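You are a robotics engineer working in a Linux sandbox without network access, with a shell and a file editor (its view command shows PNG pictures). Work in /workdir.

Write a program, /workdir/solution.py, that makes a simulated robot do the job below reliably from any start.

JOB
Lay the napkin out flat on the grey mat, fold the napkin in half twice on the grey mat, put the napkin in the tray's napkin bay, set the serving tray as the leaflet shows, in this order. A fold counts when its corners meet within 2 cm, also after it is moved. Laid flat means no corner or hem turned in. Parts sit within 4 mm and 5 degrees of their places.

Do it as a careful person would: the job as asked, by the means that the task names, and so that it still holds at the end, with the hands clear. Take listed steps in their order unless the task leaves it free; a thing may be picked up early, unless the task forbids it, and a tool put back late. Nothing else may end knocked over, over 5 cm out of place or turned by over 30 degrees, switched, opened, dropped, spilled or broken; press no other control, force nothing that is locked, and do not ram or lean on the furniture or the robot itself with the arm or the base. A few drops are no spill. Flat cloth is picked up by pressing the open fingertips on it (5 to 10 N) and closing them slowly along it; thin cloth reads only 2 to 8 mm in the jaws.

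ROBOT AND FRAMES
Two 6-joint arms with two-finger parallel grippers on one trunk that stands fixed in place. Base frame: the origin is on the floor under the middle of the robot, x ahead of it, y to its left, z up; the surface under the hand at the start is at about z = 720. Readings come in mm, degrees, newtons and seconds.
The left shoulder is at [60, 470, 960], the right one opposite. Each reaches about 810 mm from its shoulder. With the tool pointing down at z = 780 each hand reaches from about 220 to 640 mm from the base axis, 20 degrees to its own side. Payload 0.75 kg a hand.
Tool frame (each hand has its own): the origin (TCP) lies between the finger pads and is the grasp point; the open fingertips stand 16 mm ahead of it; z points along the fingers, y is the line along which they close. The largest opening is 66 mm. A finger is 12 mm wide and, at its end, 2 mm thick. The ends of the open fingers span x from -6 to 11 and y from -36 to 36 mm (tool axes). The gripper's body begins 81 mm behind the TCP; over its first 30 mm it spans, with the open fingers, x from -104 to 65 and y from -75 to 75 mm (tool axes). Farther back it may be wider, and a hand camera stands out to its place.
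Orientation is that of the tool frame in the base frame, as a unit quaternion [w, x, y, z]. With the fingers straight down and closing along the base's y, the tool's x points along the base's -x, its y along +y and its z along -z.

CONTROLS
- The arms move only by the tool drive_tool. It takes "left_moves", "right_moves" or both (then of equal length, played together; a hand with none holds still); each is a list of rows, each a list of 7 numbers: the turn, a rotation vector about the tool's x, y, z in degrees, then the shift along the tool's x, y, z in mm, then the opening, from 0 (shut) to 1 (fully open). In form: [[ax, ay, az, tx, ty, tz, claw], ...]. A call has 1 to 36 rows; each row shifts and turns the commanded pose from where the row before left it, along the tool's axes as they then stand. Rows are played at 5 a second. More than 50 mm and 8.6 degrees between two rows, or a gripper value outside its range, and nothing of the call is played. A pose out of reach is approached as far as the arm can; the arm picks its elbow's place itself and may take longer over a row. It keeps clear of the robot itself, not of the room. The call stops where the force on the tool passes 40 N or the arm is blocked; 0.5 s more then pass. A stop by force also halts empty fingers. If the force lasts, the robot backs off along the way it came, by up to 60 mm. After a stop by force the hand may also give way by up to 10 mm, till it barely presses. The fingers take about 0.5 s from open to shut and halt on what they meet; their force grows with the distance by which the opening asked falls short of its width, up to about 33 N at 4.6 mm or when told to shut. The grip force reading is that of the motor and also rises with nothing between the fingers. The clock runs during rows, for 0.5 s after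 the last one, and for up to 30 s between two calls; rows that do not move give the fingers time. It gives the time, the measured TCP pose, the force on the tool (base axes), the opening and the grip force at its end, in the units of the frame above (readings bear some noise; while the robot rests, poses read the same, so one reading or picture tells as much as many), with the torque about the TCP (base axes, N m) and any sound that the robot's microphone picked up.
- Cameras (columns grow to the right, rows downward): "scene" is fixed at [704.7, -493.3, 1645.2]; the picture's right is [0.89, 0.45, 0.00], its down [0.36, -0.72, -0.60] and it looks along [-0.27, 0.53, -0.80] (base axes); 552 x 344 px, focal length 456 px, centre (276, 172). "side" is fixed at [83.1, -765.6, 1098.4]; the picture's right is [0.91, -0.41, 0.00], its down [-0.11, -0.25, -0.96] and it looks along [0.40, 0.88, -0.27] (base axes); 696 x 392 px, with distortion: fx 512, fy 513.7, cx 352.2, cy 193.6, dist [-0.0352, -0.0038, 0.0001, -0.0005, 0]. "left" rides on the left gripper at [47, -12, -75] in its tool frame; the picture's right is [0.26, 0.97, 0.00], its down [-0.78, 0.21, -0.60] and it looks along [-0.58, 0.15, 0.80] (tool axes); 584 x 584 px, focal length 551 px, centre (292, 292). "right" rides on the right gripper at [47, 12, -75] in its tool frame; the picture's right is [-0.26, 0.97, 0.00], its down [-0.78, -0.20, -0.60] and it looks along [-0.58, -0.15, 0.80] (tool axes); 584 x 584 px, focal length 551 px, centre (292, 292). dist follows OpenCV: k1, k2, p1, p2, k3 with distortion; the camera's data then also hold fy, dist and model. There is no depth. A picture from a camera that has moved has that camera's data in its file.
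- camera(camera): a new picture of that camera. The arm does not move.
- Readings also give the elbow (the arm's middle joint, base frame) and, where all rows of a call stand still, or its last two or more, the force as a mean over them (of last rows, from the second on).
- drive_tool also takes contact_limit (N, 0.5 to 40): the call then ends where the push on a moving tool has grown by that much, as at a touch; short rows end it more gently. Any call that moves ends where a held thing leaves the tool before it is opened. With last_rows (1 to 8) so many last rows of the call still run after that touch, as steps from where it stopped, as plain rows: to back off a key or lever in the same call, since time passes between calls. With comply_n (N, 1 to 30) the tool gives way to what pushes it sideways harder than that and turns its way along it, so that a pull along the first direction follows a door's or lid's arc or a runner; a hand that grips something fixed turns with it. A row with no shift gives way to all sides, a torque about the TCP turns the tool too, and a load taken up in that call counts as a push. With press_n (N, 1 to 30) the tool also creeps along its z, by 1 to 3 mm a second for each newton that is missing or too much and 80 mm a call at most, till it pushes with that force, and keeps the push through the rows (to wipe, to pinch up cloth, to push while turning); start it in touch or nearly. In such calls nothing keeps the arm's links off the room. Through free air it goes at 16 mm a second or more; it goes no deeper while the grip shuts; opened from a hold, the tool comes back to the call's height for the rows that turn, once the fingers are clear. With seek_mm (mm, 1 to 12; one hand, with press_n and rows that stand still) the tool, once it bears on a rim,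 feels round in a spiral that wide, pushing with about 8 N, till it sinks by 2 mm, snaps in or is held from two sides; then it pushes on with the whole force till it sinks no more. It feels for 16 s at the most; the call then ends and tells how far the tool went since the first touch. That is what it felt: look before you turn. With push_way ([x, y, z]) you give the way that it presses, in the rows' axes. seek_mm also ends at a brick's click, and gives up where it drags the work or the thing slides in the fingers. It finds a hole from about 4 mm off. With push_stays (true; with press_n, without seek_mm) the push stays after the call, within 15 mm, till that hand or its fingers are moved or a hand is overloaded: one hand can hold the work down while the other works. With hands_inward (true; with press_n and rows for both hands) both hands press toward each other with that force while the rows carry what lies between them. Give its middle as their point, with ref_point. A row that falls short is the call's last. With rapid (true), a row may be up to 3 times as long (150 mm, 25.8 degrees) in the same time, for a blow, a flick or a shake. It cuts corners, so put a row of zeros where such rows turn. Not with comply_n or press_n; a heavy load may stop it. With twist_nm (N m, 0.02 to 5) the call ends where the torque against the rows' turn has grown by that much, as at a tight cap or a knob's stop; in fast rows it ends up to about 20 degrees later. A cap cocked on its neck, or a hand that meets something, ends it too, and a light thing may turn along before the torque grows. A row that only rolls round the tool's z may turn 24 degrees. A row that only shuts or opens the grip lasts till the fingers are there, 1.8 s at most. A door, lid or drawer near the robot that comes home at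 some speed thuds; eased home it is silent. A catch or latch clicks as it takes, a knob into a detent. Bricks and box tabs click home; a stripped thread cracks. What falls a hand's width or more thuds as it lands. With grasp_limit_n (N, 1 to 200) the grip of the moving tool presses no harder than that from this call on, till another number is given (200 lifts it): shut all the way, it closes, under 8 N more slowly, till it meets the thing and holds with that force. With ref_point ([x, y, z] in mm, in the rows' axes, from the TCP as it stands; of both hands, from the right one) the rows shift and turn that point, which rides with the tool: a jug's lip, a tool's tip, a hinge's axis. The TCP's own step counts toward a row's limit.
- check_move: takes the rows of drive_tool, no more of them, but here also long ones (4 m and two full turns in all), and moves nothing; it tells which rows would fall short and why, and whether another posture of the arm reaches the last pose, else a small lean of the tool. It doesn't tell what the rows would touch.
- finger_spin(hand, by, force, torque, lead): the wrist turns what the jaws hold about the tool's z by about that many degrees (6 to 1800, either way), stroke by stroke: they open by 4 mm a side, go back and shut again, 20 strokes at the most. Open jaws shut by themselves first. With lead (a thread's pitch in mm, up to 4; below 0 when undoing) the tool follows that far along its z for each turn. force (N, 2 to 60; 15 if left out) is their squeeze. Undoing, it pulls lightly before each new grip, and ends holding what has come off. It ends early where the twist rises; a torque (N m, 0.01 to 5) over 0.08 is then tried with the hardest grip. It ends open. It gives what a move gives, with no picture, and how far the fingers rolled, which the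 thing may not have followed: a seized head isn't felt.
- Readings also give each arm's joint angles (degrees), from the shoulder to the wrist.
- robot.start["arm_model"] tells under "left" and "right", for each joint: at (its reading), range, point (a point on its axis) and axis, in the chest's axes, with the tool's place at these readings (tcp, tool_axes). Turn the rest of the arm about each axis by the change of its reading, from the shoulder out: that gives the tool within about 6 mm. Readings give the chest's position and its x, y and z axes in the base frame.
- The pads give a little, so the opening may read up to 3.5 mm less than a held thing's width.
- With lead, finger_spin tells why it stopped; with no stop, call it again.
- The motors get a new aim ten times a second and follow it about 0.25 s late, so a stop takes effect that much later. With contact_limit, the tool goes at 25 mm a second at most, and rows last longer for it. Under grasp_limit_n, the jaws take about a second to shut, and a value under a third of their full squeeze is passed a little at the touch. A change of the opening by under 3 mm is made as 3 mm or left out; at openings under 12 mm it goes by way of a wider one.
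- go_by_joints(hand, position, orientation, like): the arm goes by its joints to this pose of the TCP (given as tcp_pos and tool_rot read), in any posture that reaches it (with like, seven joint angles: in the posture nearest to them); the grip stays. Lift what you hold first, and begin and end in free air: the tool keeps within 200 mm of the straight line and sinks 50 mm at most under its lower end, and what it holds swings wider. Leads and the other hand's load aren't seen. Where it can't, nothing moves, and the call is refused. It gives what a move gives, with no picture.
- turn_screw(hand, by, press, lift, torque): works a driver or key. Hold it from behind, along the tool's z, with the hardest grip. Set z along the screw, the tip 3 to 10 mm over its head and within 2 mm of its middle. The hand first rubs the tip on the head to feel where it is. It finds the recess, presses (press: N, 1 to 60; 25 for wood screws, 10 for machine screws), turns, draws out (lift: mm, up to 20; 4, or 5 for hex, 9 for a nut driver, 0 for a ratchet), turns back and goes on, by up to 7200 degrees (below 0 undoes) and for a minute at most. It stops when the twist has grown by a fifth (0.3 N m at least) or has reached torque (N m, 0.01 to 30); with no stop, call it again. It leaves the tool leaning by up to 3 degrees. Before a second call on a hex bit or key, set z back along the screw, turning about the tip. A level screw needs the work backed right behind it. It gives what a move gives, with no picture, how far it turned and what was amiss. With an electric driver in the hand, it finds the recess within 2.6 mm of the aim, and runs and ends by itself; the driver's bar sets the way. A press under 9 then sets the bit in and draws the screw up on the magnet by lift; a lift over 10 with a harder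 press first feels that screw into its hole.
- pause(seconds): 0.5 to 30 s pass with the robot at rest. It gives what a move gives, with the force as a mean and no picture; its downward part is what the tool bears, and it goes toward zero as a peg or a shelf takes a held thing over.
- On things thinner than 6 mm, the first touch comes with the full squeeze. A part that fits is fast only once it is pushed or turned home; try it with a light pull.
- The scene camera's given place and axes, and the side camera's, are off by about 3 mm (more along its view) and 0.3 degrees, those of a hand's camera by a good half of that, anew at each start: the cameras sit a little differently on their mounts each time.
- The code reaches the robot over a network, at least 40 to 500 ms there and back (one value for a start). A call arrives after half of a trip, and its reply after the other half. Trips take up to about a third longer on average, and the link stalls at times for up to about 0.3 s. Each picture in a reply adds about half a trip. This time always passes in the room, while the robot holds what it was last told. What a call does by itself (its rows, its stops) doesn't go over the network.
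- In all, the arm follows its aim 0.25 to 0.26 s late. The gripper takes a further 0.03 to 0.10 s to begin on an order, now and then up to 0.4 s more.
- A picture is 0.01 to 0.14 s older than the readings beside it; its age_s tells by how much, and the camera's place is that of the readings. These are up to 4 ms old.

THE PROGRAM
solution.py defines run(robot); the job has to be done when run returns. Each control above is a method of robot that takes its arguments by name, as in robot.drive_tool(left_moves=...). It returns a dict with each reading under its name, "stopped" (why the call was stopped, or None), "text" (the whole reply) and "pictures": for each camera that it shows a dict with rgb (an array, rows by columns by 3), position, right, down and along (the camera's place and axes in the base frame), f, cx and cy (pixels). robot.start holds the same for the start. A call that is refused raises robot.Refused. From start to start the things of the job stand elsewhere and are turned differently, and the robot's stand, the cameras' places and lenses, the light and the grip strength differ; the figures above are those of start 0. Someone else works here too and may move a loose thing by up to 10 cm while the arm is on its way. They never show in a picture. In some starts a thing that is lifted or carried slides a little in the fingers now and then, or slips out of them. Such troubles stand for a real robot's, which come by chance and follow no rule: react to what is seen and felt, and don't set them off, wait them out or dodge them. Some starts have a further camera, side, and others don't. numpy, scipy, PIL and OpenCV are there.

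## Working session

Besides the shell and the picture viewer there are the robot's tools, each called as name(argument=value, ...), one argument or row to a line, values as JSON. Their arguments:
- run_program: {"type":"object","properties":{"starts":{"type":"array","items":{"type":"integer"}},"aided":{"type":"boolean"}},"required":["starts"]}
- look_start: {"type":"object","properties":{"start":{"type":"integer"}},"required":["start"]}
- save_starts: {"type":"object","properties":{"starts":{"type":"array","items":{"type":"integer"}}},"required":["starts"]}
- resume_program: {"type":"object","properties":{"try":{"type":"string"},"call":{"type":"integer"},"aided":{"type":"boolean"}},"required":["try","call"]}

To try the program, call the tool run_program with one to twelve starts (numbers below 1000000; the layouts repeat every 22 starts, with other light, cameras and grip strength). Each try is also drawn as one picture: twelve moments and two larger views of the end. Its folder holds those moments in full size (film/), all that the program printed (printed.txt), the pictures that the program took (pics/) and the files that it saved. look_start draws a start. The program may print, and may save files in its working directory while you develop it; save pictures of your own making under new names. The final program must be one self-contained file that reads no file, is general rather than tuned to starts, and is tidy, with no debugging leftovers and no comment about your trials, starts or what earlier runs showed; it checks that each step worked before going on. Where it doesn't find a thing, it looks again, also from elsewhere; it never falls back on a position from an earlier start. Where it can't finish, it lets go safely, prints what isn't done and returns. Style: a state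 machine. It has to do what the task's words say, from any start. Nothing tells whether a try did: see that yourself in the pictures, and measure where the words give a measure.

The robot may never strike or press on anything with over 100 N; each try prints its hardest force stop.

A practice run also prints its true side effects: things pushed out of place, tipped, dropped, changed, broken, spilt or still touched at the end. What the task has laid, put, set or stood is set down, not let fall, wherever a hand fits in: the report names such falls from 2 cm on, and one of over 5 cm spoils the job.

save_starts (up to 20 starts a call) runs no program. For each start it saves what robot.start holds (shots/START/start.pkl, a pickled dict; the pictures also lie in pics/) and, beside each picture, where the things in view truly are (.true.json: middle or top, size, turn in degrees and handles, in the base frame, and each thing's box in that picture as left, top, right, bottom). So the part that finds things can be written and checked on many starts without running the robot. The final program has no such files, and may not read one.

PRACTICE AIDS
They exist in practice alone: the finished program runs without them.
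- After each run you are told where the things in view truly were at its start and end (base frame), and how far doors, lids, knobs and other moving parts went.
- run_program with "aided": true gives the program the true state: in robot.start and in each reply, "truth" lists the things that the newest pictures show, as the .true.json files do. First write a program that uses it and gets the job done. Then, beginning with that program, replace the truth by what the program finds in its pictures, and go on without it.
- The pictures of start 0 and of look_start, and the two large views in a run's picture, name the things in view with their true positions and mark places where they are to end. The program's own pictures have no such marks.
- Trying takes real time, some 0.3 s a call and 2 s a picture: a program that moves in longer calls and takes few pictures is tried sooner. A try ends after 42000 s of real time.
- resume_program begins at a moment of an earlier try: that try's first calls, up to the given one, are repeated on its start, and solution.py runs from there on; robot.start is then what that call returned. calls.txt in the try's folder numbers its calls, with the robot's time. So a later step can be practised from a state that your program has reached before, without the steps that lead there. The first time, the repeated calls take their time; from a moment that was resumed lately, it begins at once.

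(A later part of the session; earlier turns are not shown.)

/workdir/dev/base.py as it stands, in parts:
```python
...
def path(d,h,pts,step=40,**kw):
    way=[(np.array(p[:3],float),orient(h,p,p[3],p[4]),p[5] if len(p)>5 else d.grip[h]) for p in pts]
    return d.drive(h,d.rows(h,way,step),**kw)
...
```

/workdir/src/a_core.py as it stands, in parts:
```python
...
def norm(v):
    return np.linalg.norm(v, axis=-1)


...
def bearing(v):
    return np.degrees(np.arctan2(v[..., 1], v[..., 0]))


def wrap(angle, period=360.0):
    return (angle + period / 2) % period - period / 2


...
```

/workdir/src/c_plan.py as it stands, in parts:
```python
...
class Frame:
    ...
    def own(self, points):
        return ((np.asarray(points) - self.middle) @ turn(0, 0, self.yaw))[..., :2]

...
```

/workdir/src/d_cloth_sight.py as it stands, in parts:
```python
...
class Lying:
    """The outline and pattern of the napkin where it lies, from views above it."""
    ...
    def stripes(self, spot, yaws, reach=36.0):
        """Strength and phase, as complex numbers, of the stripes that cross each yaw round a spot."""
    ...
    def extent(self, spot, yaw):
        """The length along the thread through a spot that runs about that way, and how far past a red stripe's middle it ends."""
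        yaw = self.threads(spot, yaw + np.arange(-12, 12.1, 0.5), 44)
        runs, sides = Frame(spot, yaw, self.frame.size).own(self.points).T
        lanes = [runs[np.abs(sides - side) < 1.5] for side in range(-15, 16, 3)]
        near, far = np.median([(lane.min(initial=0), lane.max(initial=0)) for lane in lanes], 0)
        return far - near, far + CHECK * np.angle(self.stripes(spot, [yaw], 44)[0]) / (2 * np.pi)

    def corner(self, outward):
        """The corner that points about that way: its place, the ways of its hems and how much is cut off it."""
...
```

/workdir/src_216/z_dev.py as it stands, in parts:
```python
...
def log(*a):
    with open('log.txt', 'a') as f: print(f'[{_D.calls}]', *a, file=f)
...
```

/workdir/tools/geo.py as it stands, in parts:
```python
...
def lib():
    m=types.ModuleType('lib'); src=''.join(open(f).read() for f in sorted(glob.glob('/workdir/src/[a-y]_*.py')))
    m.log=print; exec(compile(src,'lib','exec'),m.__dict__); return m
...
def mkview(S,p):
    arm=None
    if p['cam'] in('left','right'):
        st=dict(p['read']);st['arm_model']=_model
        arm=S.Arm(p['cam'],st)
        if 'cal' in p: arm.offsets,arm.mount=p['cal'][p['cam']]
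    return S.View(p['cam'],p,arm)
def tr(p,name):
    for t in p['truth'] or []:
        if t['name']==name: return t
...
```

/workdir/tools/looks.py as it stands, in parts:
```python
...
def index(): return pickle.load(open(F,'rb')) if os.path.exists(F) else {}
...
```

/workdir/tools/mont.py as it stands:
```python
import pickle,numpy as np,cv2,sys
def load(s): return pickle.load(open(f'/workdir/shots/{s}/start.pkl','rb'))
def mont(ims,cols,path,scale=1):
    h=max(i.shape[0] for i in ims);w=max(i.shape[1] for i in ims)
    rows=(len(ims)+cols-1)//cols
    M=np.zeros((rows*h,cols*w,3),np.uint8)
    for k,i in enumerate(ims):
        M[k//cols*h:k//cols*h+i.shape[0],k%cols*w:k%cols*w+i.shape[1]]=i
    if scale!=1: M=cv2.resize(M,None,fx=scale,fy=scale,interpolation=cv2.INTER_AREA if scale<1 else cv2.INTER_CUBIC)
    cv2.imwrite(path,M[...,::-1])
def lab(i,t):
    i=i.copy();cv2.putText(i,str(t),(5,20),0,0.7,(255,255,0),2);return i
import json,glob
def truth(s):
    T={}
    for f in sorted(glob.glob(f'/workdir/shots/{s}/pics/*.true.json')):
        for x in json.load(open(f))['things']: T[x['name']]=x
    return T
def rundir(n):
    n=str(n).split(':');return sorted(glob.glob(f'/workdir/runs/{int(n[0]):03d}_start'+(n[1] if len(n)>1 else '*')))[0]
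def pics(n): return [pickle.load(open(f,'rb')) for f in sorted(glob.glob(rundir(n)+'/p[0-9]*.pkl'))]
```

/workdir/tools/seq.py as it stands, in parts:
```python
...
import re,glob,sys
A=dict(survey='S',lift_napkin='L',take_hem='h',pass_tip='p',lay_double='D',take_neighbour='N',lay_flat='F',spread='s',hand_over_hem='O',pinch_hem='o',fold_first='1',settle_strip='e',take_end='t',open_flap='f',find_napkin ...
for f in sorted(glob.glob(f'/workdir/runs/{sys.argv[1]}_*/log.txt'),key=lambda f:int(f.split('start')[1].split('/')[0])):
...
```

```bash
cd /workdir; grep -n "def touch" src/a_core.py; sed -n '/def touch/,$p' src/a_core.py; sed -n 1,40p src/a_core.py; grep -n "O(\|V(" src/[a-h]*.py | grep -v "#D" | grep -E "\b[OV]\("
```

```text
558:    def touch(self, arm, spot, R, opening, within=2.0):
    def touch(self, arm, spot, R, opening, within=2.0):
        """Set the fingertips down on a spot; returns the spot at the height at which they met it."""
        over, miss = spot - R[:, 2] * TIP, np.zeros(3)
        self.go(arm, (over + 50 * UP, R, opening), (over + 20 * UP, R, opening), speed=160)
        for tries_left in (2, 1, 0):
            for height in (14, 7):
                self.settle(arm, over + height * UP - miss, R, within=1.0, tries=1)
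            if arm.tips[2] > spot[2] + 11:
                self.settle(arm, over + 7 * UP - miss, R, within=1.0, tries=1)
            arm.gauge()
            self.bear(arm, [(spot - miss + UP * z, R, opening) for z in (3, 0, 0)], 2)
            for _ in range(4):
                height = arm.tips[2]
                self.bear(arm, [(at(spot - miss, height), R, opening)], 4)
                if height - arm.tips[2] < 1.2:
                    break
            off = at(arm.tips - spot, 0)
            if not tries_left or abs(off @ R[:, 1]) < within and norm(off) < 2.5 * within:
                return at(spot - miss, arm.tips[2])
            miss = miss + 0.6 * off
            self.go(arm, (over + 30 * UP, R, opening))

    def hover(self, arm, p, R, opening=None):
        """Bring the free hand exactly to a pose from above, so that its joints are ready to go on downward."""
        self.go(arm, (p + 26 * UP, R, opening), speed=110)
        for rises in ((18, 12), (5, 0)):
            ceiling = max(arm.place[2] - 2, p[2] - 3)
            self.trace(arm, [(at(p, min(p[2] + rise, ceiling)), R) for rise in rises])
            log('      hover', round(ceiling + 2 - p[2]), arm.place - p)  #D

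    def lower(self, arm, poses):
        """Lower what the hand holds exactly along poses (place, axes), pressing lightly on what it meets."""
        first, R = poses[0]
        self.hover(arm, first + 9 * UP, R)
        log('      over', arm.place - first - 9 * UP)  #D
        self.trace(arm, [(first + rise * UP, R) for rise in (5, 2.5)] + poses, 1.5)
        log('      down', arm.place - poses[-1][0], arm.force)  #D

    def push(self, arm, pushes, enough=np.inf):
        """Push straight down with growing force, or until the hand has sunk far enough, and ease off."""
        tips, R, most = arm.tips, arm.pose[1], max(arm.strength(*arm.pose), 8)
        for newtons in pushes:
            self.bear(arm, [(at(tips, arm.tips[2] - 1), R, arm.opening)] * 2, min(newtons, most))
            log('      push', min(newtons, most), arm.tips - tips, arm.force)  #D
            if newtons >= most or norm(arm.force) > 28 or newtons > 12 and tips[2] - arm.tips[2] > enough:
                break
        self.bear(arm, [(at(tips, arm.tips[2]), R, arm.opening)], 0)

    def pinch(self, arm, spot, R, opening, newtons=5.0, within=2.0):
        """Gather flat cloth between the fingertips."""
        spot = self.touch(arm, spot, R, opening, within)
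        widths = [opening, *np.linspace(opening, 0, 2 + int(opening / 5))]
        for _ in range(3):
            if not self.bear(arm, [(spot, R, width) for width in widths], newtons):
                break
            widths = np.linspace(arm.width, 0, 2 + int(arm.width / 5))
        log('   pinch', spot, 'tips', arm.tips - spot, 'w', arm.width, 'F', arm.force)  #D
        self.check_grip(arm)

    def check_grip(self, arm, least=0.3, back=(0, 0, 0)):
        if arm.width < least:
            self.let_go(arm, back)
            raise Trouble("the fingers did not get hold of the cloth")

    def nip(self, arm, spot, R, opening):
        """Close the fingertips on a spot without pressing down, so that they take only what stands higher."""
        p = spot - R[:, 2] * TIP
        self.go(arm, (p + 75 * UP, R, opening), speed=180)
        self.hover(arm, p + 16 * UP, R)
        self.trace(arm, [(p + rise * UP, R) for rise in (10, 5, 2, 0)])
        pic(self, arm, 'nip'); log('   toe', arm.place - p)  #D
        self.grip(arm, 0, 5)
        log('   nip w', arm.width)  #D
        self.check_grip(arm)

    def arch(self, arm, spot, R):
        """Push cloth up into an arch between the fingertips and leave it standing; returns the height of its foot."""
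        spot = self.touch(arm, spot, R, JAW, within=3)
        self.bear(arm, [(spot, R, width) for width in [JAW, *np.arange(JAW, 29, -3)]], 12)
        self.bear(arm, [(spot + UP * rise, R, arm.opening) for rise in (6, 12, 12)], 0)
        return spot[2]

    def scoop(self, arm, edge, way, depth, slant):
        """Slip the lower of the slanted fingers that way under a raised edge, and close on it."""
        R, gape = facing(bearing(way) - 90, 0, slant), 54
        p = edge + R[:, 1] * gape / 2 - R[:, 2] * TIP
        self.go(arm, (p - way * 10 + 70 * UP, R, gape), speed=180)
        self.hover(arm, p - way * 10 + 14 * UP, R)
        self.trace(arm, [(p - way * 8 + rise * UP, R) for rise in (8, 3, 1)])
        self.trace(arm, [(p + way * run, R) for run in np.linspace(-6, depth, 5)])
        pic(self, arm, 'scoop'); log('   toe', arm.place - p)  #D
        self.grip(arm, 0, 4)
        log('   scoop w', arm.width)  #D

    def wipe(self, arm, spot, way):
        """Pin cloth on a spot with one fingertip, and sweep the other that way, close over it."""
        R = turn(np.cross(way, UP) * 5) @ arm.standing(spot, arm.handy(spot, bearing(way) + 90))
        line = R[:, 1] * np.sign(R[:, 1] @ way)
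        spot = self.touch(arm, spot + line * 7, R, 14, within=4) - line * 7
        self.bear(arm, [(spot + line * width / 2, R, width) for width in np.linspace(14, JAW, 8)], 3)
        self.go(arm, (arm.place + 70 * UP, None, None))

    def slide(self, arm, spot, goal, turned=0.0):
        """Press the open fingertips on cloth and take it along to the goal, turning with it."""
        yaw = arm.azimuth((spot + goal) / 2)
        first, last = arm.standing(spot, yaw - turned / 2), arm.standing(goal, yaw + turned / 2)
        way, spot = at(goal - spot, 0), self.touch(arm, spot, first, 40, within=6)
        self.bear(arm, [(spot + way * t, turn(turn_vector(last @ first.T) * t) @ first, 40)
                        for t in ease(np.linspace(0, 1, 4 + int(norm(way) / 18)))], 6)
        self.go(arm, (arm.place + 60 * UP, None, None))

    def shake(self, arm, way):
        """Shake hanging cloth out, that way and back, and let it come to rest."""
        p, R = arm.command
        self.drive({arm: [(p + way * share, R, arm.opening) for share in (0.5, -1, 1, -1, 1, -1, 1, -1, 0.5, 0, 0)]}, rapid=True)
        self.wait(1.0)

    def smooth_out(self, arm, way):
        """Set pinched cloth down that way on, and stroke it flat with the opening fingers."""
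        tips, R = arm.tips, arm.pose[1]
        spot, arm.lag = at(tips + way, TABLE), np.zeros(6)
        self.go(arm, (spot - way * 0.4 + 12 * UP - R[:, 2] * TIP, R, None), speed=80)
        self.bear(arm, [(spot, R, 0)], 1)
        self.bear(arm, [(spot, R, opening) for opening in (0, 14, 28, 42)], 3)
        self.go(arm, (arm.place + 90 * UP, None, None))

    def let_go(self, arm, back=(0, 0, 0)):
        """Open a little, so that the fingers take no cloth along, and rise."""
        self.grip(arm, 24, 2)
        self.go(arm, (arm.place + back + 20 * UP, None, None), (arm.place + back + 90 * UP, None, JAW), speed=140)
"""Lay out and fold a napkin, put it in the tray's bay and set the condiment tray.

Lengths are in mm and angles in degrees; places are in the robot's base frame.
"""
import warnings
from collections import Counter

import cv2
import numpy as np
from scipy import ndimage
from scipy.optimize import least_squares
from scipy.spatial.transform import Rotation

TABLE = 720.0
UP = np.array([0.0, 0.0, 1.0])


class Trouble(Exception):
    """A step did not work out."""


# ---------------------------------------------------------------- geometry

def turn(*vector):
    return Rotation.from_rotvec(np.ravel(vector), degrees=True).as_matrix()


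def turn_vector(matrix):
    return Rotation.from_matrix(matrix).as_rotvec(degrees=True)


def turn_between(a, b):
    axis = np.cross(a, b)
    return turn(unit(axis) * np.degrees(np.arctan2(norm(axis), np.dot(a, b))))


def norm(v):
    return np.linalg.norm(v, axis=-1)


src/f_cloth.py:369:            if V('stand', 1, 1, 0, 0):
src/f_cloth.py:402:            if -16 < lack < (32 if V('stand', 1, 1, 0, 0) else 16):
src/f_cloth.py:406:                self.pinch_middle(spot, across, left.standing(spot, bearing(across) + 90), flat=ways[0] @ ways[1] > 0.97 and not V('stand', 1, 1, 0, 0))
src/f_cloth.py:497:        if max(map(norm, self.strip_gaps.values())) > O('strip', 16):
src/f_cloth.py:587:        if self.corner_gap(heights) > O('square', 24):
src/f_cloth.py:614:        if self.visits["stow"] == 1 and V('plain', 1, 0, 1):
src/f_cloth.py:637:            if self.corner_gap(heights) > O('bay', 17):
src/h_job.py:92:        while state and self.troubles <= O('troubles', 40):
```

```bash
cd /workdir; ls tools; cat tools/flat.py; cat tools/ld.py 2>/dev/null | head -50; cat /tmp/c6.py; du -sh runs; df -h . | tail -1
```

```text
ba.py
ba1.py
cs.py
dims.py
dims2.py
dry.py
ears.py
ed.py
f1.py
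f2.py
f2.sh
f3.py
first.py
flat.py
follow.py
ft.py
fv.py
geo.py
heap.py
held.py
hem.py
hl.py
idn.py
leaf.py
lg.sh
lh.py
line.py
looks.py
mat2.py
mats.py
mont.py
mv.py
park.py
pf.py
pf2.py
plans.py
q.py
reach.py
relief.py
row.py
rows.sh
rv.py
sc.py
seat.py
seq.py
shear.py
st.py
stw.py
sum.sh
sv.py
tag.py
th.py
tm.py
tv.py
two.sh
vc.py
vf.py
vq.py
vs.py
vsq.py
vstrip.py
wf.py
zone.py
zone2.py
"""flat.py "run:start ..." which cols: looks in spread with relief (which: all, last, first, ends)"""
import sys;sys.path.insert(0,'/workdir/tools')
from geo import *
import warnings;warnings.simplefilter('ignore')
S=lib();ims=[]
ids=[r if ':' in r else r+':'+d.split('start')[1] for r in sys.argv[1].split() for d in ([0] if ':' in r else sorted(glob.glob(f'/workdir/runs/{r}_start*')))]
for rid in ids:
    G=[];prev=None
    for p in pics(rid):
        if p['tag']=='down' and p['state']=='spread':
            if G and p['calls']-G[-1][-1][-1]['calls']<=2: G[-1][-1].append(p)
            elif prev=='spread': G[-1].append([p])
            else: G.append([[p]])
        prev=p['state']
    for g in G:
      for P in dict(all=g,last=g[-1:],first=g[:1],ends=[g[min(1,len(g)-1)],g[-1]])[sys.argv[2]]:
        V=[mkview(S,p) for p in P];n=tr(P[-1],'napkin');c=S.Lying(V,721).frame.middle;h=250
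        xs=np.arange(c[0]+h,c[0]-h+1,-2.);ys=np.arange(c[1]+h,c[1]-h+1,-2.)
        X=np.stack([*np.meshgrid(xs,ys,indexing='ij'),np.full((h,h),720.)],-1)
        im=np.zeros((h,h,3))*np.nan
        for v in V[::-1]: a=v.shows(v.rgb,X);im=np.where(np.isfinite(a),a,im)
        im=np.nan_to_num(im).astype(np.uint8).copy()
        o=np.array(n['own_corners']) if n else np.zeros((4,3))
        for k,q in enumerate(o): cv2.putText(im,f"{k}:{q[2]-720:.0f}",(int((ys[0]-q[1])/2)-12,int((xs[0]-q[0])/2)),0,0.38,(0,255,255),1)
        cv2.putText(im,f"{rid} [{P[0]['calls']}] {np.linalg.norm(o[0]-o[2]):.0f} {np.linalg.norm(o[1]-o[3]):.0f} {n and n['lies_open']}",(3,h-6),0,0.42,(255,255,0),1);ims+=[im]
        if len(sys.argv)<5:
            H=S.relief(V[:2],X);ims+=[cv2.applyColorMap(((H+2).clip(0,32)*7.9).astype(np.uint8),cv2.COLORMAP_TURBO)[:,:,::-1].copy()]
mont(ims,int(sys.argv[3]),'/workdir/view/m.png')
import glob,numpy as np,re
n=np.linalg.norm
for r in (214,216,218,219):
  for d in sorted(glob.glob(f'/workdir/runs/{r}_start*')):
    st='';o=[];last=None
    for l in open(d+'/log.txt'):
        if '] == ' in l:
            if st=='spread' and last is not None:
                c=last;o.append(f"{np.argmin(c@[1,1,0])}{np.argmin(c@[1,-1,0])}:{n(c[0]-c[2]):.0f}/{n(c[1]-c[3]):.0f}");last=None
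            st=l.split()[2]
        if ' NAP [' in l and st=='spread': last=np.array(eval(l.split('NAP')[1].split('open')[0]),float)
    if len(o)>1: print(d.split('/')[-1].replace('_start',':'),*o,end='; ')
24G	runs
/dev/vda        252G   26G   56G  32% /
```

```bash
cd /workdir; cat tools/geo.py | head -40; cat > /tmp/c7.py <<'E'
import glob,numpy as np,re
n=np.linalg.norm
for r in (214,216,218,219):
  for d in sorted(glob.glob(f'/workdir/runs/{r}_start*')):
    st='';o=[];last=None
    for l in open(d+'/log.txt'):
        if '] == ' in l:
            if st=='spread' and o and any('*' in x for x in o[-2:]): print(d.split('/')[-1].replace('_start',':'),l.split()[0],*o)
            o=[];st=l.split()[2]
        if st!='spread': continue
        if ' NAP [' in l: last=np.array(eval(l.split('NAP')[1].split('open')[0]),float)
        if ' sides ' in l:
            cuts=[float(x) for x in l.split('cuts [')[1].split(']')[0].split()]
            c=last;idx=[np.argmax(c@[x,y,0]) for x,y in ((-1,-1),(1,-1),(1,1),(-1,1))]
            if 3 not in idx: continue
            k=idx.index(3);dd=n(c[1]-c[3])
            o.append(f"{'*' if dd<513 else ''}p{k}d{dd:.0f}z{c[3,2]-720:.0f}c{cuts[k]:.0f}")
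        if '   ear ' in l: o.append('E'+''.join(l.split()[2:4]))
E
python3 /tmp/c7.py
```

```text
import sys;sys.path.insert(0,'/workdir/tools')
import os;os.path.exists("/workdir/view/m.png") and os.remove("/workdir/view/m.png")
from mont import *
from scipy.spatial.transform import Rotation as Rot
from scipy.optimize import least_squares
np.set_printoptions(suppress=True,precision=2,linewidth=200)
def camR(p):
    R=np.array([p['right'],p['down'],p['along']]).T
    u,_,vt=np.linalg.svd(R); return u@vt
def proj(p,X,R=None,C=None):
    R=camR(p) if R is None else R; C=p['position'] if C is None else C
    c=(np.atleast_2d(X)-C)@R
    x=c[:,:2]/c[:,2:]
    if 'dist' in p:
        k=p['dist'];r2=(x**2).sum(1,keepdims=True);x=x*(1+k[0]*r2+k[1]*r2**2)
    return x*[p['f'],p.get('fy',p['f'])]+[p['cx'],p['cy']]
def circ(c,r,n=40):
    a=np.linspace(0,2*np.pi,n);return np.c_[c[0]+r*np.cos(a),c[1]+r*np.sin(a),np.full(n,c[2])]
def trayT(t):
    a=np.radians(t['yaw']+90);R=np.array([[np.cos(a),-np.sin(a),0],[np.sin(a),np.cos(a),0],[0,0,1]])
    return lambda X:np.atleast_2d(X)@R.T+[t['centre'][0],t['centre'][1],0]
def draw(im,p,X,col=(0,255,255),R=None,C=None,s=1):
    R_=camR(p) if R is None else R; C_=p['position'] if C is None else C
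    if (((X-C_)@R_)[:,2]<10).any(): return
    u=proj(p,X,R,C)
    cv2.polylines(im,[np.round((u*s-0.5)*16).astype(np.int32)],False,col,1,cv2.LINE_AA,4)
def overlay(p,T,R=None,C=None):
    im=p['rgb'].copy();f=trayT(T['serving tray'])
    rect=np.array([[-165,-135,740],[165,-135,740],[165,135,740],[-165,135,740],[-165,-135,740.]])
    for i in range(4): draw(im,p,f(np.linspace(rect[i],rect[i+1],2)),R=R,C=C)
    for k,r,z in [('salt pot',22,766),('oregano pot',22,766),('pepper pot',22,766),('oil cruet',11,815),('blue lid',22,728),('green lid',22,728),('black lid',22,728),('yellow stopper',11.5,744)]:
        draw(im,p,circ([*T[k]['centre'][:2],z],r),R=R,C=C)
    return im
def ortho(p,x0,x1,y0,y1,z,res=1.0,f=None,R=None,C=None):
    xs=np.arange(x1,x0,-res);ys=np.arange(y1,y0,-res)
    X=np.stack([*np.meshgrid(xs,ys,indexing='ij'),np.full((len(xs),len(ys)),float(z))],-1).reshape(-1,3)
    if f: X=f(X)
    u=(proj(p,X,R,C)-0.5).reshape(len(xs),len(ys),2).astype(np.float32)
    return cv2.remap(p['rgb'],u[...,0],u[...,1],cv2.INTER_CUBIC)
def grid(im,x1,y1,res,step=50):
214:44 [513] *p2d502z18c17 p2d513z18c2
214:45 [340] *p0d472z3c8 *p0d495z3c9 *p0d495z3c9 p0d525z3c7
214:47 [174] *p1d495z11c12 *p1d502z11c12 *p1d502z11c12
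214:48 [206] *p3d466z1c15 p3d528z1c5
216:102 [210] *p1d492z22c11 *p1d497z22c11 *p1d503z22c12
216:106 [216] *p1d487z5c5 *p1d491z8c4 *p1d498z7c4 *p1d498z6c4
216:106 [511] *p2d465z3c4 *p2d484z3c5 *p2d467z5c10 *p2d492z4c5 *p2d477z5c8 *p2d494z5c16 E21
216:106 [611] *p3d496z20c25 E31 *p3d503z17c15 E32
216:121 [198] *p1d501z11c9 *p1d510z11c9
216:98 [294] *p1d501z14c10
218:201 [174] *p3d486z1c5 p3d522z1c6
218:217 [365] *p3d508z2c6 *p3d512z1c5 *p3d513z1c5
218:230 [161] *p0d497z3c7 E21
218:230 [328] *p1d491z15c4 E31 *p1d490z15c6 E32 *p1d445z15c6 *p1d491z14c13 E33 *p1d486z14c8 E34
218:251 [111] *p1d513z1c16 E11
218:268 [199] *p1d497z10c13 *p1d505z10c12 *p1d505z10c13 E11
218:268 [327] *p0d490z14c14 *p0d488z22c18
218:291 [171] *p1d467z3c5 p1d518z3c6
219:309 [126] *p1d510z2c7 p1d523z2c5
219:313 [151] *p3d480z9c26 E31 *p3d480z5c25 E32
219:313 [309] *p0d477z2c4 *p0d479z5c5 *p0d481z3c4
219:313 [419] *p3d479z8c26 E31 *p3d482z7c24 E32
219:334 [232] *p1d499z11c11 *p1d503z11c11 *p1d506z11c11 E21 *p1d504z11c12
219:345 [181] *p1d430z1c29 *p1d438z1c41 E11 *p1d433z1c28 *p1d437z1c30
219:356 [310] *p1d474z18c23 *p1d487z18c22 E11 *p1d488z18c21 E12 *p1d484z18c22 E13 *p1d478z21c16 *p1d495z20c17 E14 *p1d492z20c19
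219:356 [508] *p1d477z20c20 E11 *p1d483z20c19 E12 *p1d483z20c18 E13 *p1d483z20c18 E14
219:361 [338] *p3d485z2c7 *p3d501z3c5
219:377 [316] *p1d424z1c28 *p1d449z1c31
219:377 [438] *p1d467z18c11 *p1d499z18c10 *p1d501z18c11
219:383 [151] *p1d512z1c16 E11
```

```bash
cd /workdir; for r in 219_start356 219_start313 216_start106 218_start268 218_start230 219_start345; do echo $r; awk '/== spread/{p=1} /== [a-rt-z]/{p=0} p' runs/$r/log.txt | grep -E " ear [0-9]|pinch|pull|shift|!!" | cut -c1-75 | tr '\n' '|' | sed 's/  */ /g' | cut -c1-1300; echo; done; cat tools/ears.py
```

```text
219_start356
[144] shift [640. 384. 721.] [681.3 438.1 721. ] skew [8.] to [562.7 314|[156] shift [674. 422. 721.] [693.8 441.8 721. ] skew [0.] to [572.9 321|[167] pull [492. 496. 721.] [-30.6 73.9 0. ]|[180] shift [574. 190. 721.] [599.2 144.5 721. ] skew [20.] to [562.2 31|[193] ear 1 1|[193] pull [422. 404. 721.] [-61.7 33.1 0. ]|[206] shift [536. 186. 721.] [589.8 132.3 721. ] skew [36.] to [541.3 29|[217] ear 1 2|[217] pull [394. 382. 721.] [-61.2 34.1 0. ]|[230] shift [654. 382. 721.] [696.8 411.5 721. ] skew [16.] to [533.7 34|[243] ear 1 3|[249] pinch [650.3 174.7 727.2] tips [ 3. -2. -0.1] w 2.0 F [-0.4 0.1|[263] pull [410. 490. 721.] [-47.7 64.2 0. ]|[274] shift [554. 202. 721.] [596.1 129.3 721. ] skew [12.] to [533.8 29|[285] ear 1 4|[285] pull [386. 386. 721.] [-61.6 33.2 0. ]|[298] shift [640. 360. 721.] [691.3 368.7 721. ] skew [0.] to [529.7 341|[310] !! spread the napkin does not lie flat|[374] shift [636. 380. 721.] [686.4 436.9 721. ] skew [4.] to [567.4 316|[386] shift [656. 432. 721.] [668. 448. 721.] skew [0.] to [572.6 321. |[397] shift [634. 442. 721.] [643.1 459.8 721. ] skew [0.] to [573.6 324|[408] shift [638. 448. 721.] [643.3 467.3 721. ] skew [12.] to [573.8 32|[421]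 ear 1 1|[421] pull [438. 396. 721.] [-60.2 35.7 0. ]|[434] shift [526. 178. 721.] [579.8 136.4 7

219_start313
[104] shift [570. 406. 721.] [599.6 680.4 721. ] skew [12.] to [570.8 53|[117] shift [482. 684. 721.] [469.3 709. 721. ] skew [0.] to [559.9 530|[130] ear 3 1|[143] ear 3 2|[149] pinch [458.2 687.2 721.7] tips [ 3.8 1.9 -0.4] w 0.0 F [-1.1 -0.6|[151] !! spread the fingers did not get hold of the cloth|[218] shift [554. 398. 721.] [587.9 696.1 721. ] skew [12.] to [557.9 54|[231] shift [470. 642. 721.] [446.9 669.6 721. ] skew [4.] to [541.2 541|[244] shift [456. 664. 721.] [441.2 677.4 721. ] skew [12.] to [541.6 54|[257] pull [470. 724. 721.] [-35.3 71.8 0. ]|[270] shift [632. 450. 721.] [690.4 389.6 721. ] skew [8.] to [574.9 537|[283] pull [478. 720. 721.] [-40.1 69.2 0. ]|[296] shift [538. 438. 721.] [538.4 386. 721. ] skew [0.] to [537.2 543|[309] !! spread the napkin does not lie flat|[378] shift [558. 404. 721.] [570.1 687.7 721. ] skew [16.] to [547.1 54|[389] shift [522. 682. 721.] [516.4 717.6 721. ] skew [0.] to [543.8 543|[404] ear 3 1|[419] ear 3 2| body.pinch(left, spot, R, 50, within=4)| File "solution.py", line 608, in pinch|

216_start106
[88] shift [522. 414. 721.] [440.7 719.4 721. ] skew [24.] to [458.3 567|[99] shift [376. 710. 721.] [363.4 735. 721. ] skew [0.] to [450.2 563.|[112] shift [368. 724. 721.] [358.9 741.8 721. ] skew [0.] to [447.8 566|[125] pull [578. 406. 721.] [ 48.4 -63.7 0. ]|[138] shift [410. 682. 721.] [386.5 728.4 721. ] skew [0.] to [474.5 554|[151] pull [608. 394. 721.] [ 49.8 -62.6 0. ]|[164] shift [400. 656. 721.] [348.6 712. 721. ] skew [4.] to [478.9 553|[177] shift [364. 634. 721.] [347.9 645.9 721. ] skew [0.] to [474.1 552|[190] pull [620. 384. 721.] [ 49.3 -63. 0. ]|[203] shift [406. 592. 721.] [314.8 649.8 721.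 ] skew [4.] to [445.8 557|[216] !! spread the napkin does not lie flat|[285] shift [528. 418. 721.] [495.4 708.2 721. ] skew [16.] to [495.8 55|[300] shift [446. 696. 721.] [437.4 722.7 721. ] skew [0.] to [491. 556.|[313] shift [468. 706. 721.] [465. 725.8 721. ] skew [0.] to [490.3 557|[326] shift [356. 648. 721.] [324.2 665. 721. ] skew [8.] to [464.3 566|[339] pull [616. 668. 721.] [41. 28.6 0. ]|[346] pull [341. 474.6 721. ] [-41. -28.6 0. ]|[361] shift [608. 596. 721.] [631.1 611.8 721. ] skew [16.] to [494. 56|[376] pull [596. 386. 721.] [ 43.9 -66.9 0. ]|[389] shift [390. 648. 721.] [347.7 690.6 721. ] skew [0.] to [484.4 552|[402] shift [366. 718. 721.] [354.3 73

218_start268
[141] shift [652. 390. 721.] [691.6 435.1 721. ] skew [4.] to [569.5 311|[152] shift [564. 460. 721.] [564. 480. 721.] skew [0.] to [563.9 318.8 |[163] pull [462. 496. 721.] [-23.2 44.3 0. ]|[170] pull [604.8 224.3 721. ] [ 23.2 -44.3 0. ]|[181] pull [468. 496. 721.] [-23.6 44.1 0. ]|[188] pull [608.4 232.1 721. ] [ 23.6 -44.1 0. ]|[199] ear 1 1|[199] !! spread the left hand cannot stand at [687. 113. 721.]|[266] shift [604. 382. 721.] [649.4 471.1 721. ] skew [0.] to [574.5 324|[279] pull [616. 336. 721.] [74.4 29.3 0. ]|[290] shift [464. 288. 721.] [422.1 274.5 721. ] skew [0.] to [573. 323|[303] shift [408. 254. 721.] [384. 239.6 721. ] skew [8.] to [572.2 321|[316] pull [616. 336. 721.] [74.8 28.4 0. ]|[327] !! spread the napkin does not lie open|

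218_start230
[135] shift [540. 418. 721.] [525.7 709.7 721. ] skew [12.] to [520.7 55|[148] shift [408. 692. 721.] [391.6 714.7 721. ] skew [0.] to [510.8 549|[161] ear 2 1|[161] !! spread the left hand cannot stand at [700. 649. 721.]|[229] shift [538. 416. 721.] [525.9 707.7 721. ] skew [12.] to [519.8 55|[244] ear 3 1|[259] ear 3 2|[265] pinch [413.5 714.3 720.7] tips [ 2.2 1.1 -0.7] w 2.2 F [-1.1 -0.7|[281] pull [616. 380. 721.] [ 37.1 -70.9 0. ]|[294] shift [410. 632. 721.] [359. 676.9 721. ] skew [4.] to [492.1 545|[307] ear 3 3|[320] ear 3 4|[326] pinch [385.4 715.6 721.7] tips [ 1.4 0.9 -0.9] w 0.0 F [0.3 0.3 2|[328] !! spread the fingers did not get hold of the cloth|

219_start345
[86] shift [552. 412. 721.] [567.2 583.3 721. ] skew [4.] to [547.5 431.|[99] shift [596. 558. 721.] [607.4 592.2 721. ] skew [0.] to [555.7 436.|[112] pull [470. 616. 721.] [-33.8 72.5 0. ]|[127] shift [610. 330. 721.] [637.3 276.6 721. ] skew [0.] to [554.6 438|[140] ear 1 1|[153] pull [450. 640. 721.] [-37.9 70.5 0. ]|[168] shift [574. 346. 721.] [611.6 253.4 721. ] skew [4.] to [551.7 425|[181] !! spread the napkin does not lie flat|[248] shift [588. 388. 721.] [624.5 572.4 721. ] skew [16.] to [572.3 42|[261] shift [466. 596. 721.] [453.4 621. 721. ] skew [0.] to [549.6 430|[274] shift [528. 592. 721.] [525. 611.8 721. ] skew [0.] to [551.6 437|

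"""ears.py "run:start:corner:from:to ..." cols: close-ups of a corner in the looks of spread"""
import sys;sys.path.insert(0,'/workdir/tools')
from geo import *
S=lib();ims=[];N=190
for a in sys.argv[1].split():
    r,s,k,lo,hi=map(int,a.split(':'));last=-9
    for p in pics(f'{r}:{s}'):
        n=tr(p,'napkin')
        if p['cam']=='left' and p['state']=='spread' and lo<=p['calls']<=hi and n:
            v=mkview(S,p);c=np.array(n['own_corners'][k],float);u=v.project(c);rad=55*551/np.linalg.norm(c-v.eye)
            if p['tag']=='down' and (p['calls']-last<5 or u.min()<25 or u.max()>560 or not v.free()[int(u[1]),int(u[0])]): continue
            last=p['calls']
            im=cv2.warpAffine(p['rgb'],np.array([[N/2/rad,0,N/2-u[0]*N/2/rad],[0,N/2/rad,N/2-u[1]*N/2/rad]]),(N,N),flags=cv2.INTER_CUBIC)
            cv2.putText(im,f"{s} [{p['calls']}] {p['tag']} z{c[2]-720:.0f}",(3,N-6),0,0.42,(255,255,0),1);ims.append(im)
mont(ims,int(sys.argv[2]),'/workdir/view/m.png')
```

```bash
cd /workdir; sed -n '/^def pics/,/^$/p;/^def lib/,/^def tr/p;/^def mkview/,+8p' tools/geo.py tools/mont.py | head -50; grep -n "def handy" -A42 src/a_core.py; cat > /tmp/c8.py <<'E'
import glob,numpy as np,re
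n=np.linalg.norm;C=[]
for r in (214,216,218,219):
  for d in sorted(glob.glob(f'/workdir/runs/{r}_start*')):
    st=''
    for l in open(d+'/log.txt'):
        if '] == ' in l: st=l.split()[2]
        if st!='spread': continue
        if ' NAP [' in l: c=np.array(eval(l.split('NAP')[1].split('open')[0]),float)
        if ' sides ' in l and min(n(c[0]-c[2]),n(c[1]-c[3]))>519:
            C.append([float(x) for x in l.split('cuts [')[1].split(']')[0].split()])
C=np.array(C).astype(int)
for k in range(4): print(np.bincount(C[:,k]))
E
python3 /tmp/c8.py
```

```text
def lib():
    m=types.ModuleType('lib'); src=''.join(open(f).read() for f in sorted(glob.glob('/workdir/src/[a-y]_*.py')))
    m.log=print; exec(compile(src,'lib','exec'),m.__dict__); return m
_model=load(0)['arm_model']
def mkview(S,p):
def mkview(S,p):
    arm=None
    arm=None
    if p['cam'] in('left','right'):
    if p['cam'] in('left','right'):
        st=dict(p['read']);st['arm_model']=_model
        st=dict(p['read']);st['arm_model']=_model
        arm=S.Arm(p['cam'],st)
        arm=S.Arm(p['cam'],st)
        if 'cal' in p: arm.offsets,arm.mount=p['cal'][p['cam']]
        if 'cal' in p: arm.offsets,arm.mount=p['cal'][p['cam']]
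    return S.View(p['cam'],p,arm)
    return S.View(p['cam'],p,arm)
def tr(p,name):
def tr(p,name):
    for t in p['truth'] or []:
def pics(n): return [pickle.load(open(f,'rb')) for f in sorted(glob.glob(rundir(n)+'/p[0-9]*.pkl'))]
270:    def handy(self, p, yaw, most=90.0):
271-        """Of yaw and its opposite, the one that rolls the wrist less, and by no more than most."""
272-        return self.azimuth(p) + np.clip(wrap(yaw - self.azimuth(p), 180), -most, most)
273-
274-    def poised(self, spot, R, opening=None):
275-        """A stop with the fingertips on a spot, leaning away from R as little as the reach demands."""
276-        out = np.cross(heading(self.azimuth(spot)), UP)
277-        for lean in sorted(range(-30, 61, 2), key=abs):
278-            axes = turn(out * lean) @ R
279-            if self.reaches(spot - axes[:, 2] * TIP, axes, 1.5):
280-                return spot - axes[:, 2] * TIP, axes, opening
281-        raise Trouble(f"the {self.name} hand cannot reach {np.round(spot)}")
282-
283-    def standing(self, spot, yaw, lean=0.0):
284-        """Tool axes with both fingertips on a spot, closing across yaw and leaning as near to lean as may be."""
285-        for change in sorted(range(-44, 45, 2), key=abs):
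286-            R = facing(yaw, lean + change)
287-            if all(self.reaches(spot - R[:, 2] * TIP + rise * UP, R, spare) for rise, spare in ((-24, 0), (0, 1.5), (50, 1.5))):
288-                return R
289-        raise Trouble(f"the {self.name} hand cannot stand at {np.round(spot)}")
290-
291-    def can_stand(self, spot, yaw):
292-        try:
293-            return self.standing(spot, yaw) is not None
294-        except Trouble:
295-            return False
296-
297-    def pointing(self, p, yaw, lean, opening=None):
298-        """A stop with the fingers as near to that yaw and lean as the reach allows."""
299-        ways = [(way, change) for way in np.linspace(yaw, self.azimuth(p), 6) for change in range(-30, 22, 3)]
300-        for way, change in sorted(ways, key=lambda option: abs(option[0] - yaw) + abs(option[1])):
301-            if self.reaches(p, facing(way, lean + change)):
302-                return p, facing(way, lean + change), opening
303-        raise Trouble(f"the {self.name} hand cannot reach {np.round(p)}")
304-
305-    def within_reach(self, x, radius):
306-        """The spot on the table at that x and that far from the shoulder, toward the other arm."""
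307-        across = np.sqrt(radius ** 2 - (x - self.shoulder[0]) ** 2)
308-        return np.array([x, self.shoulder[1] - self.side * across, TABLE])
309-
310-    def overlooking(self, spot, height, rolls=(0,)):
311-        """A stop from which the camera looks down at a spot, as steeply as the arm allows with one of the rolls."""
312-        out = heading(self.azimuth(spot))
[ 0  0  1  3  7  6 10  8  2  0  2  0  1]
[ 0  0  0  2  6 11  8  4  6  0  0  2  1]
[ 0  0  0  1  1  3  7  9 11  5  1  2]
[ 0  0  0  0  1 15 16  6  1  1]
```

```bash
cd /workdir; cat > /tmp/nb.py <<'E'
import sys;sys.path.insert(0,'/workdir/tools')
from geo import *
import warnings;warnings.simplefilter('ignore')
S=lib();S.log=lambda *a:None;out=[]
for r in (216,218,219):
  for d in sorted(glob.glob(f'/workdir/runs/{r}_start*')):
    L=[l for l in open(d+'/log.txt') if '   corner [' in l]
    calls={int(l[1:l.index(']')]):l for l in L}
    for f in sorted(glob.glob(d+'/p[0-9]*.pkl')):
        p=pickle.load(open(f,'rb'))
        if p['state']!='take_neighbour' or p['tag']!='down' or p['calls'] not in calls: continue
        l=calls[p['calls']];c0=np.array([float(x) for x in l.split('corner [')[1].split(']')[0].split()])
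        v=mkview(S,p);N=S.Lying([v],721);own=np.array(tr(p,'napkin')['own_corners']);k=np.argmin(np.linalg.norm(own-c0,axis=1))
        best=min((N.corner(a) for a in range(150,200,10)),key=lambda c:np.linalg.norm(c[0]-c0))
        c,h,cut=best
        try:
            spot=c+h.sum(0)*46
            e=[N.extent(spot,S.bearing(-x))[1] for x in h]
            ph=N.stripes(spot,[S.bearing(-x) for x in h],44);e2=46+S.CHECK*np.angle(ph)/2/np.pi
        except S.Trouble: continue
        out.append((k%2,round(abs(S.wrap(e[0]-e[1],S.CHECK))),round(abs(S.wrap(e2[0]-e2[1],S.CHECK))),round(cut),round(np.linalg.norm(own[k]-c0))))
for t in (0,1): print(t,' '.join(f'{o[1]}/{o[2]}'+(f'(c{o[3]},{o[4]})' if o[3]>13 or o[4]>25 else '') for o in out if o[0]==t))
E
time python3 /tmp/nb.py
```

```text
0 1/2 4/2(c31,38) 15/14(c15,11) 2/2 15/8(c22,23) 2/5 0/1 0/1 3/14(c32,63) 8/11(c19,14) 14/15(c24,32) 7/7 0/1 0/0 3/3 2/2 0/0 4/9(c14,13) 4/4
1 14/15 11/13 12/15(c24,33) 13/14 13/14 10/12 10/14(c32,37) 4/4(c20,21) 13/13(c29,32) 13/13 15/14 13/13 13/13 14/14 1/14(c30,66) 13/14 13/14(c32,30) 14/13 13/14 15/15 14/15 5/10(c32,34) 14/14 14/14 13/12(c16,27) 15/15(c16,25) 14/14 14/14 13/13 15/14 14/13 13/13 13/12 7/4(c27,25) 14/14 14/13(c26,42) 13/9(c25,45) 13/13 14/13 8/4(c25,108) 14/14 14/15 15/15 11/13(c14,14) 11/11 5/6 13/12 1/12(c35,38) 4/4 14/13 14/13 4/4(c26,67) 1/2(c19,17) 14/14 12/14(c17,24)
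real	0m36.034s
user	0m41.168s
sys	0m2.769s
```

```bash
cd /workdir; cat > /tmp/c9.py <<'E'
import glob,numpy as np,re
n=np.linalg.norm;R=[]
for r in (214,216,218,219):
  for d in sorted(glob.glob(f'/workdir/runs/{r}_start*')):
    st='';hist=[];cur=None
    for l in open(d+'/log.txt'):
        if '] == ' in l:
            st=l.split()[2];hist.append(st)
            if st=='take_neighbour':
                k=len(hist)-1-hist[::-1].index('lift_napkin');cur=dict(first=hist.count('lift_napkin')==1,passes=hist[k:].count('pass_tip'),w=None,share=None,fail=False,id=d[-12:]);R.append(cur)
        if st=='take_neighbour':
            if ' NAP [' in l:
                c=np.array(eval(l.split('NAP')[1].split('open')[0]),float);k=c[:,2].argmax();cur['sep']=round(n(c[(k+1)%4]-c[(k+3)%4]));cur['k']=k
            if '   corner [' in l: cur['cut']=int(l.split('cut ')[1].split()[0])
            if '   pinch [' in l: cur['w']=float(l.split(' w ')[1].split()[0])
            if '!!' in l: cur['fail']=True
        if st=='spread' and ' share ' in l and cur and cur['share'] is None and not cur['fail']: cur['share']=float(l.split('share ')[1].split()[0])
for f,p in ((1,0),(0,0),(1,1),(0,1)):
    print('first' if f else 'later','passes' if p else 'direct',' '.join(f"{'AB'[x['k']%2]}{x['sep']}c{x.get('cut')}"+('F' if x['fail'] else f"w{x['w']}s{x['share']}") for x in R if x['first']==f and (x['passes']>0)==p and 'sep' in x))
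E
python3 /tmp/c9.py
```

```text
first direct A116c4w1.7s0.91 A78c28F A125c5w1.8s0.98 A139c5w1.9s0.97 A158c4w1.7s0.98 A119c22w20.5sNone A45c28F A112c27F A41c26F A51c6w2.1s0.98 A90c5w1.6s0.78 A180c6w1.9s0.99 A131c5F A211c5w2.3s0.9 A203c5w1.6s0.92 A172c5w1.9s0.93 A131c30F A193c5w2.0s0.92 A234c6w2.0s0.94 A48c32F A154c5w1.8s0.97 A188c18F A241c5w1.4s0.95 A127c4w2.0s0.89 A142c5w2.2s0.94 A105c4w2.2s0.88 A127c5w2.3s0.97 A12c26w3.0s0.96 A133c4w2.0s0.94 A11c25F A109c6w1.5s0.97 A58c14w3.5s0.49 A133c4w2.3s0.96 A135c4w2.1s0.97 A95c26F
later direct A33c15w2.0s0.93 B50c7w2.0s0.87 A28c24w1.6s0.89 A67c23F A31c4w2.1s0.96 B81c8w1.9s0.91 A49c10w1.6s0.97 B62c5w2.0s0.93 A54c16w2.2s0.91 B36c6w2.5s0.95 A165c4w2.3s0.96 B38c16w2.2s0.94 B46c24w1.1s0.97 B49c8w1.5s0.99 B100c7w1.9s0.91 A14c25w1.8s0.94 B72c7w2.2s0.99 A75c7w2.0s0.96 A45c12w2.4s0.86 A76c8w2.9s0.87 B57c8w2.5s0.97 A48c5w9.2s0.48 A27c17w2.2sNone
first passes A64c4w2.3s0.99 A59c7w1.4s0.94 B58c25w2.2s0.98 A75c5w2.3s0.98 A65c5w1.9s0.97 A185c5w2.1s0.94 A10c6w2.1s0.95 A42c32F A21c5w2.0s0.98 A48c6w1.9s0.98 A46c27F A66c5w1.9s0.99 A71c4w2.4s0.96 A61c36F
later passes B199c7w2.0s0.9 B51c5w2.2s0.97 A40c5w1.6s0.92 B30c6w2.1s0.64 A18c9w2.3s0.52 A51c4F A44c33F A34c5w2.2s0.94 B76c6w2.1s0.95 B54c31F A26c20F A39c29F B52c15w3.6s0.9 A45c9w2.2s0.92 B146c3w2.2s0.85 B53c22w2.0s0.97 B85c31F A88c3w1.9sNone B31c4w2.1s0.96 B84c6w3.1sNone B73c5w2.3s0.98 A13c9w3.0s0.48 B71c14w3.0s0.81 A17c7w1.6s0.81 A39c19w3.4s0.48
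```

```bash
cd /workdir; cat tools/f3.py; python3 tools/f3.py "216 218 219" | grep -E " A" | cut -c1-260
```

```text
"""f3.py RUNS: (v,u) of the corners of layers 2,3,4 against layer 1 through the second fold; R = layer 3 against layer 4"""
import sys,re;sys.path.insert(0,'/workdir/tools')
import glob,pickle,numpy as np
f=lambda x:','.join(str(int(round(v))) for v in x)
def rel(l): return np.array(eval(l.split('(crease,way,up)')[1]))
for r in sys.argv[1].split():
  for d in sorted(glob.glob(f'/workdir/runs/{r}_start*')):
    out=None;near=None;st=''
    for l in open(d+'/log.txt'):
        if '] == ' in l: st=l.split()[2]
        if l.startswith('[') and 'options' in l and "'near'" in l: near=eval(l.split('options')[1])['near']
        if st in('spread','mark_hem') and ' NAP [' in l: c=np.array(eval(l.split('NAP')[1].split('open')[0]));near=np.argsort(c[:,0])[:2];diag=max(near,key=lambda i:-c[i,1])%2
        if 'rel start' in l:
            c=rel(l);R=np.argsort(c[:,1])[:2];L=np.argsort(c[:,1])[2:]
            R=sorted(R,key=(lambda i:i not in near) if near is not None else (lambda i:c[i,2]));L=sorted(L,key=lambda i:(i-R[0])%2==0);order=[L[0],L[1],R[1],R[0]]
            out=[d.split('/')[-1].replace('_start',':'),'AB'[R[0]%2],f"L({f((c[L[1]]-c[L[0]])[:2])}) R({f(c[R[1]]-c[R[0]])})"]
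        if not out: continue
        if 'scoop w' in l or 'nip w' in l: out.append('w'+l.split()[-1])
        if re.search('rel (arched|held|laid)',l): c=rel(l);out.append(l.split()[2][0]+'('+f((c[R[1]]-c[R[0]])[:2])+')')
        if 'rel end' in l: c=rel(l)[order];out.append('<'+' '.join(f((x-c[0])[:2]) for x in c[1:])+f" g{np.linalg.norm(c[:,None]-c,axis=-1).max():.0f}>")
        if '   flap ' in l: out.append('flap'+f(np.array(l.split('[')[2].split(']')[0].split(),float)))
        if '   GAP' in l: out.append('est'+l.split()[2])
        if '== stow' in l: out.append('STOW')
        if '!!' in l: out.append('!!'+l.split('!!')[1].strip()[:10])
        if '== lift_n' in l or '== settle_s' in l or '== end' in l: print(' '.join(out[:26]));out=None
216:102 A L(30,3) R(15,27,22) w2.3 l(6,4) <28,8 27,-6 21,2 g37> flap68,126,4 w2.3 <30,5 16,-2 -2,6 g47> STOW w3.5 <31,0 20,-9 9,-7 g41> <31,1 20,-8 9,-6 g41>
216:121 A L(-1,7) R(-5,18,11) w1.9 l(-4,5) <-1,7 4,13 9,12 g19> flap70,142,5 w1.9 <-2,6 -1,21 -5,29 g30> STOW w2.4 <0,3 -1,8 0,8 g11> <0,4 -1,10 0,10 g13>
216:125 A L(1,6) R(7,9,6) w1.6 !!take_end t
216:125 A L(1,6) R(22,10,3) w2.5 l(24,22) <0,7 12,9 -3,-1 g24> flap52,142,8 w9.9 <1,6 3,8 -8,1 g21> STOW w0.0 !!stow the f <1,7 3,9 -8,3 g19> STOW w0.0 !!stow the f <1,7 4,9 -8,3 g19> STOW w2.1 <1,4 7,-15 -4,-18 g25>
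216:132 A L(12,5) R(4,-1,1) w2.0 l(13,10) <12,5 24,19 16,8 g31> flap68,142,4 w8.6 <16,4 17,20 11,12 g26> STOW w2.3 <18,0 21,7 16,-6 g22>
216:144 A L(-13,18) R(5,15,0) w2.1 l(4,-2) <-17,16 10,8 6,16 g29> flap68,140,4 w2.1 <-16,16 7,8 5,15 g24> STOW w1.8 <-13,8 10,-4 11,-4 g31> <-17,14 8,-7 9,-7 g34>
216:148 A L(1,6) R(9,10,6) w1.6 !!take_end t
216:148 A L(1,5) R(12,9,1) w1.9 l(6,15) <-1,6 5,5 -4,1 g16> flap76,126,3 w1.9 <-1,5 -9,6 -14,1 g20> STOW w0.0 !!stow the f <-1,5 -9,6 -14,1 g20> STOW w0.0 !!stow the f <-1,5 -9,6 -14,1 g20> STOW w0.0 !!stow the f <-1,5 -9,6 -14,1 g20> STOW w0.0 !!stow the f <-
216:162 A L(-1,9) R(1,7,5) w1.9 l(4,3) <-2,8 13,8 12,9 g16> flap60,136,7 w1.9 <-1,8 6,7 6,8 g10> STOW w2.8 <2,3 12,1 10,-3 g12>
216:167 A L(5,-3) R(-3,5,1) w1.9 l(-6,3) <5,-3 1,-4 7,-12 g15> STOW w1.7 <4,-4 -1,-25 5,-31 g32>
216:98 A L(0,15) R(-4,31,14) w0.0 !!take_end t
216:98 A L(0,14) R(-8,30,8) w1.1 !!take_end t
216:98 A L(0,14) R(-1,30,3) w2.2 l(-7,1) <0,15 -6,3 2,15 g25> flap34,142,16 w1.6 <1,15 -14,0 -19,21 g39> flap80,68,6 w1.6 <2,15 -15,1 -98,80 g127> STOW w2.4
218:190 A L(3,8) R(5,12,3) w1.7 l(9,9) <4,8 -1,4 -7,4 g15> flap86,116,3 w10.1 <2,8 -6,6 -12,7 g16> est22 STOW w2.6 <3,5 -5,3 -10,4 g15> <4,5 -4,3 -9,4 g15> est23 !!check_bay 
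218:201 A L(25,-5) R(5,0,0) w0.0 !!take_end t
218:201 A L(24,-6) R(6,0,0) !!take_end t
218:201 A L(24,-5) R(6,-1,0) !!take_end t
218:201 A L(24,-5) R(4,-1,0) !!take_end t
218:227 A L(13,0) R(9,2,1) w1.9 l(6,2) <11,0 9,3 4,1 g11> flap60,124,3 w1.8 <13,2 10,3 5,0 g13> est13 STOW w1.8 !!stow the f <15,0 11,0 10,-9 g15> est17 STOW w2.4 <15,-2 13,-1 11,-13 g17> <16,-1 13,0 12,-12 g17> est55 !!check_bay 
218:251 A L(17,21) R(5,6,0) w1.8 l(9,14) <17,21 13,24 11,15 g28> flap68,114,-2 w1.6 <17,21 -1,24 0,15 g27> est21 STOW w1.6 !!stow the f <18,21 1,24 1,15 g28> est20 STOW w2.3
218:281 A L(-1,9) R(5,5,2) w2.2 l(6,5) <-2,8 12,12 6,13 g17> flap78,136,4 w10.2 <-1,8 -2,13 -5,12 g14> est12 STOW w2.4 <-2,8 -1,10 3,-10 g21> est26 !!check_bay 
218:291 A L(24,-3) R(3,-2,4) w1.8 l(5,19) <24,-4 14,5 10,-9 g24> flap70,138,5 w1.8 <25,-5 9,4 10,-14 g25> est24 STOW w2.2 <29,-6 16,0 19,-27 g33> est55 !!check_bay 
219:309 A L(8,3) R(5,6,2) w1.9 l(7,11) <7,3 20,-11 14,-17 g23> flap82,122,0 w6.7 <6,3 4,-7 -14,-3 g21> est27 !!check_squa
219:322 A L(4,6) R(8,8,3) w2.0 l(12,14) <5,5 3,13 -16,11 g22> flap60,136,6 w10.2 <3,5 1,14 -17,12 g21> est24 STOW w4.1 <4,3 3,6 -11,3 g16> <3,1 3,4 -11,3 g15> est22 !!check_bay 
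219:334 A L(-2,6) R(-1,16,12) w1.6 l(-59,299) <-2,7 -10,-4 8,-308 g315> flap34,74,-4 w0.0 !!open_flap  <-2,7 -10,-4 1,-308 g315> flap40,142,-4 w1.9 <-3,7 -13,-6 -84,-145 g175> est51 !!check_squa
```

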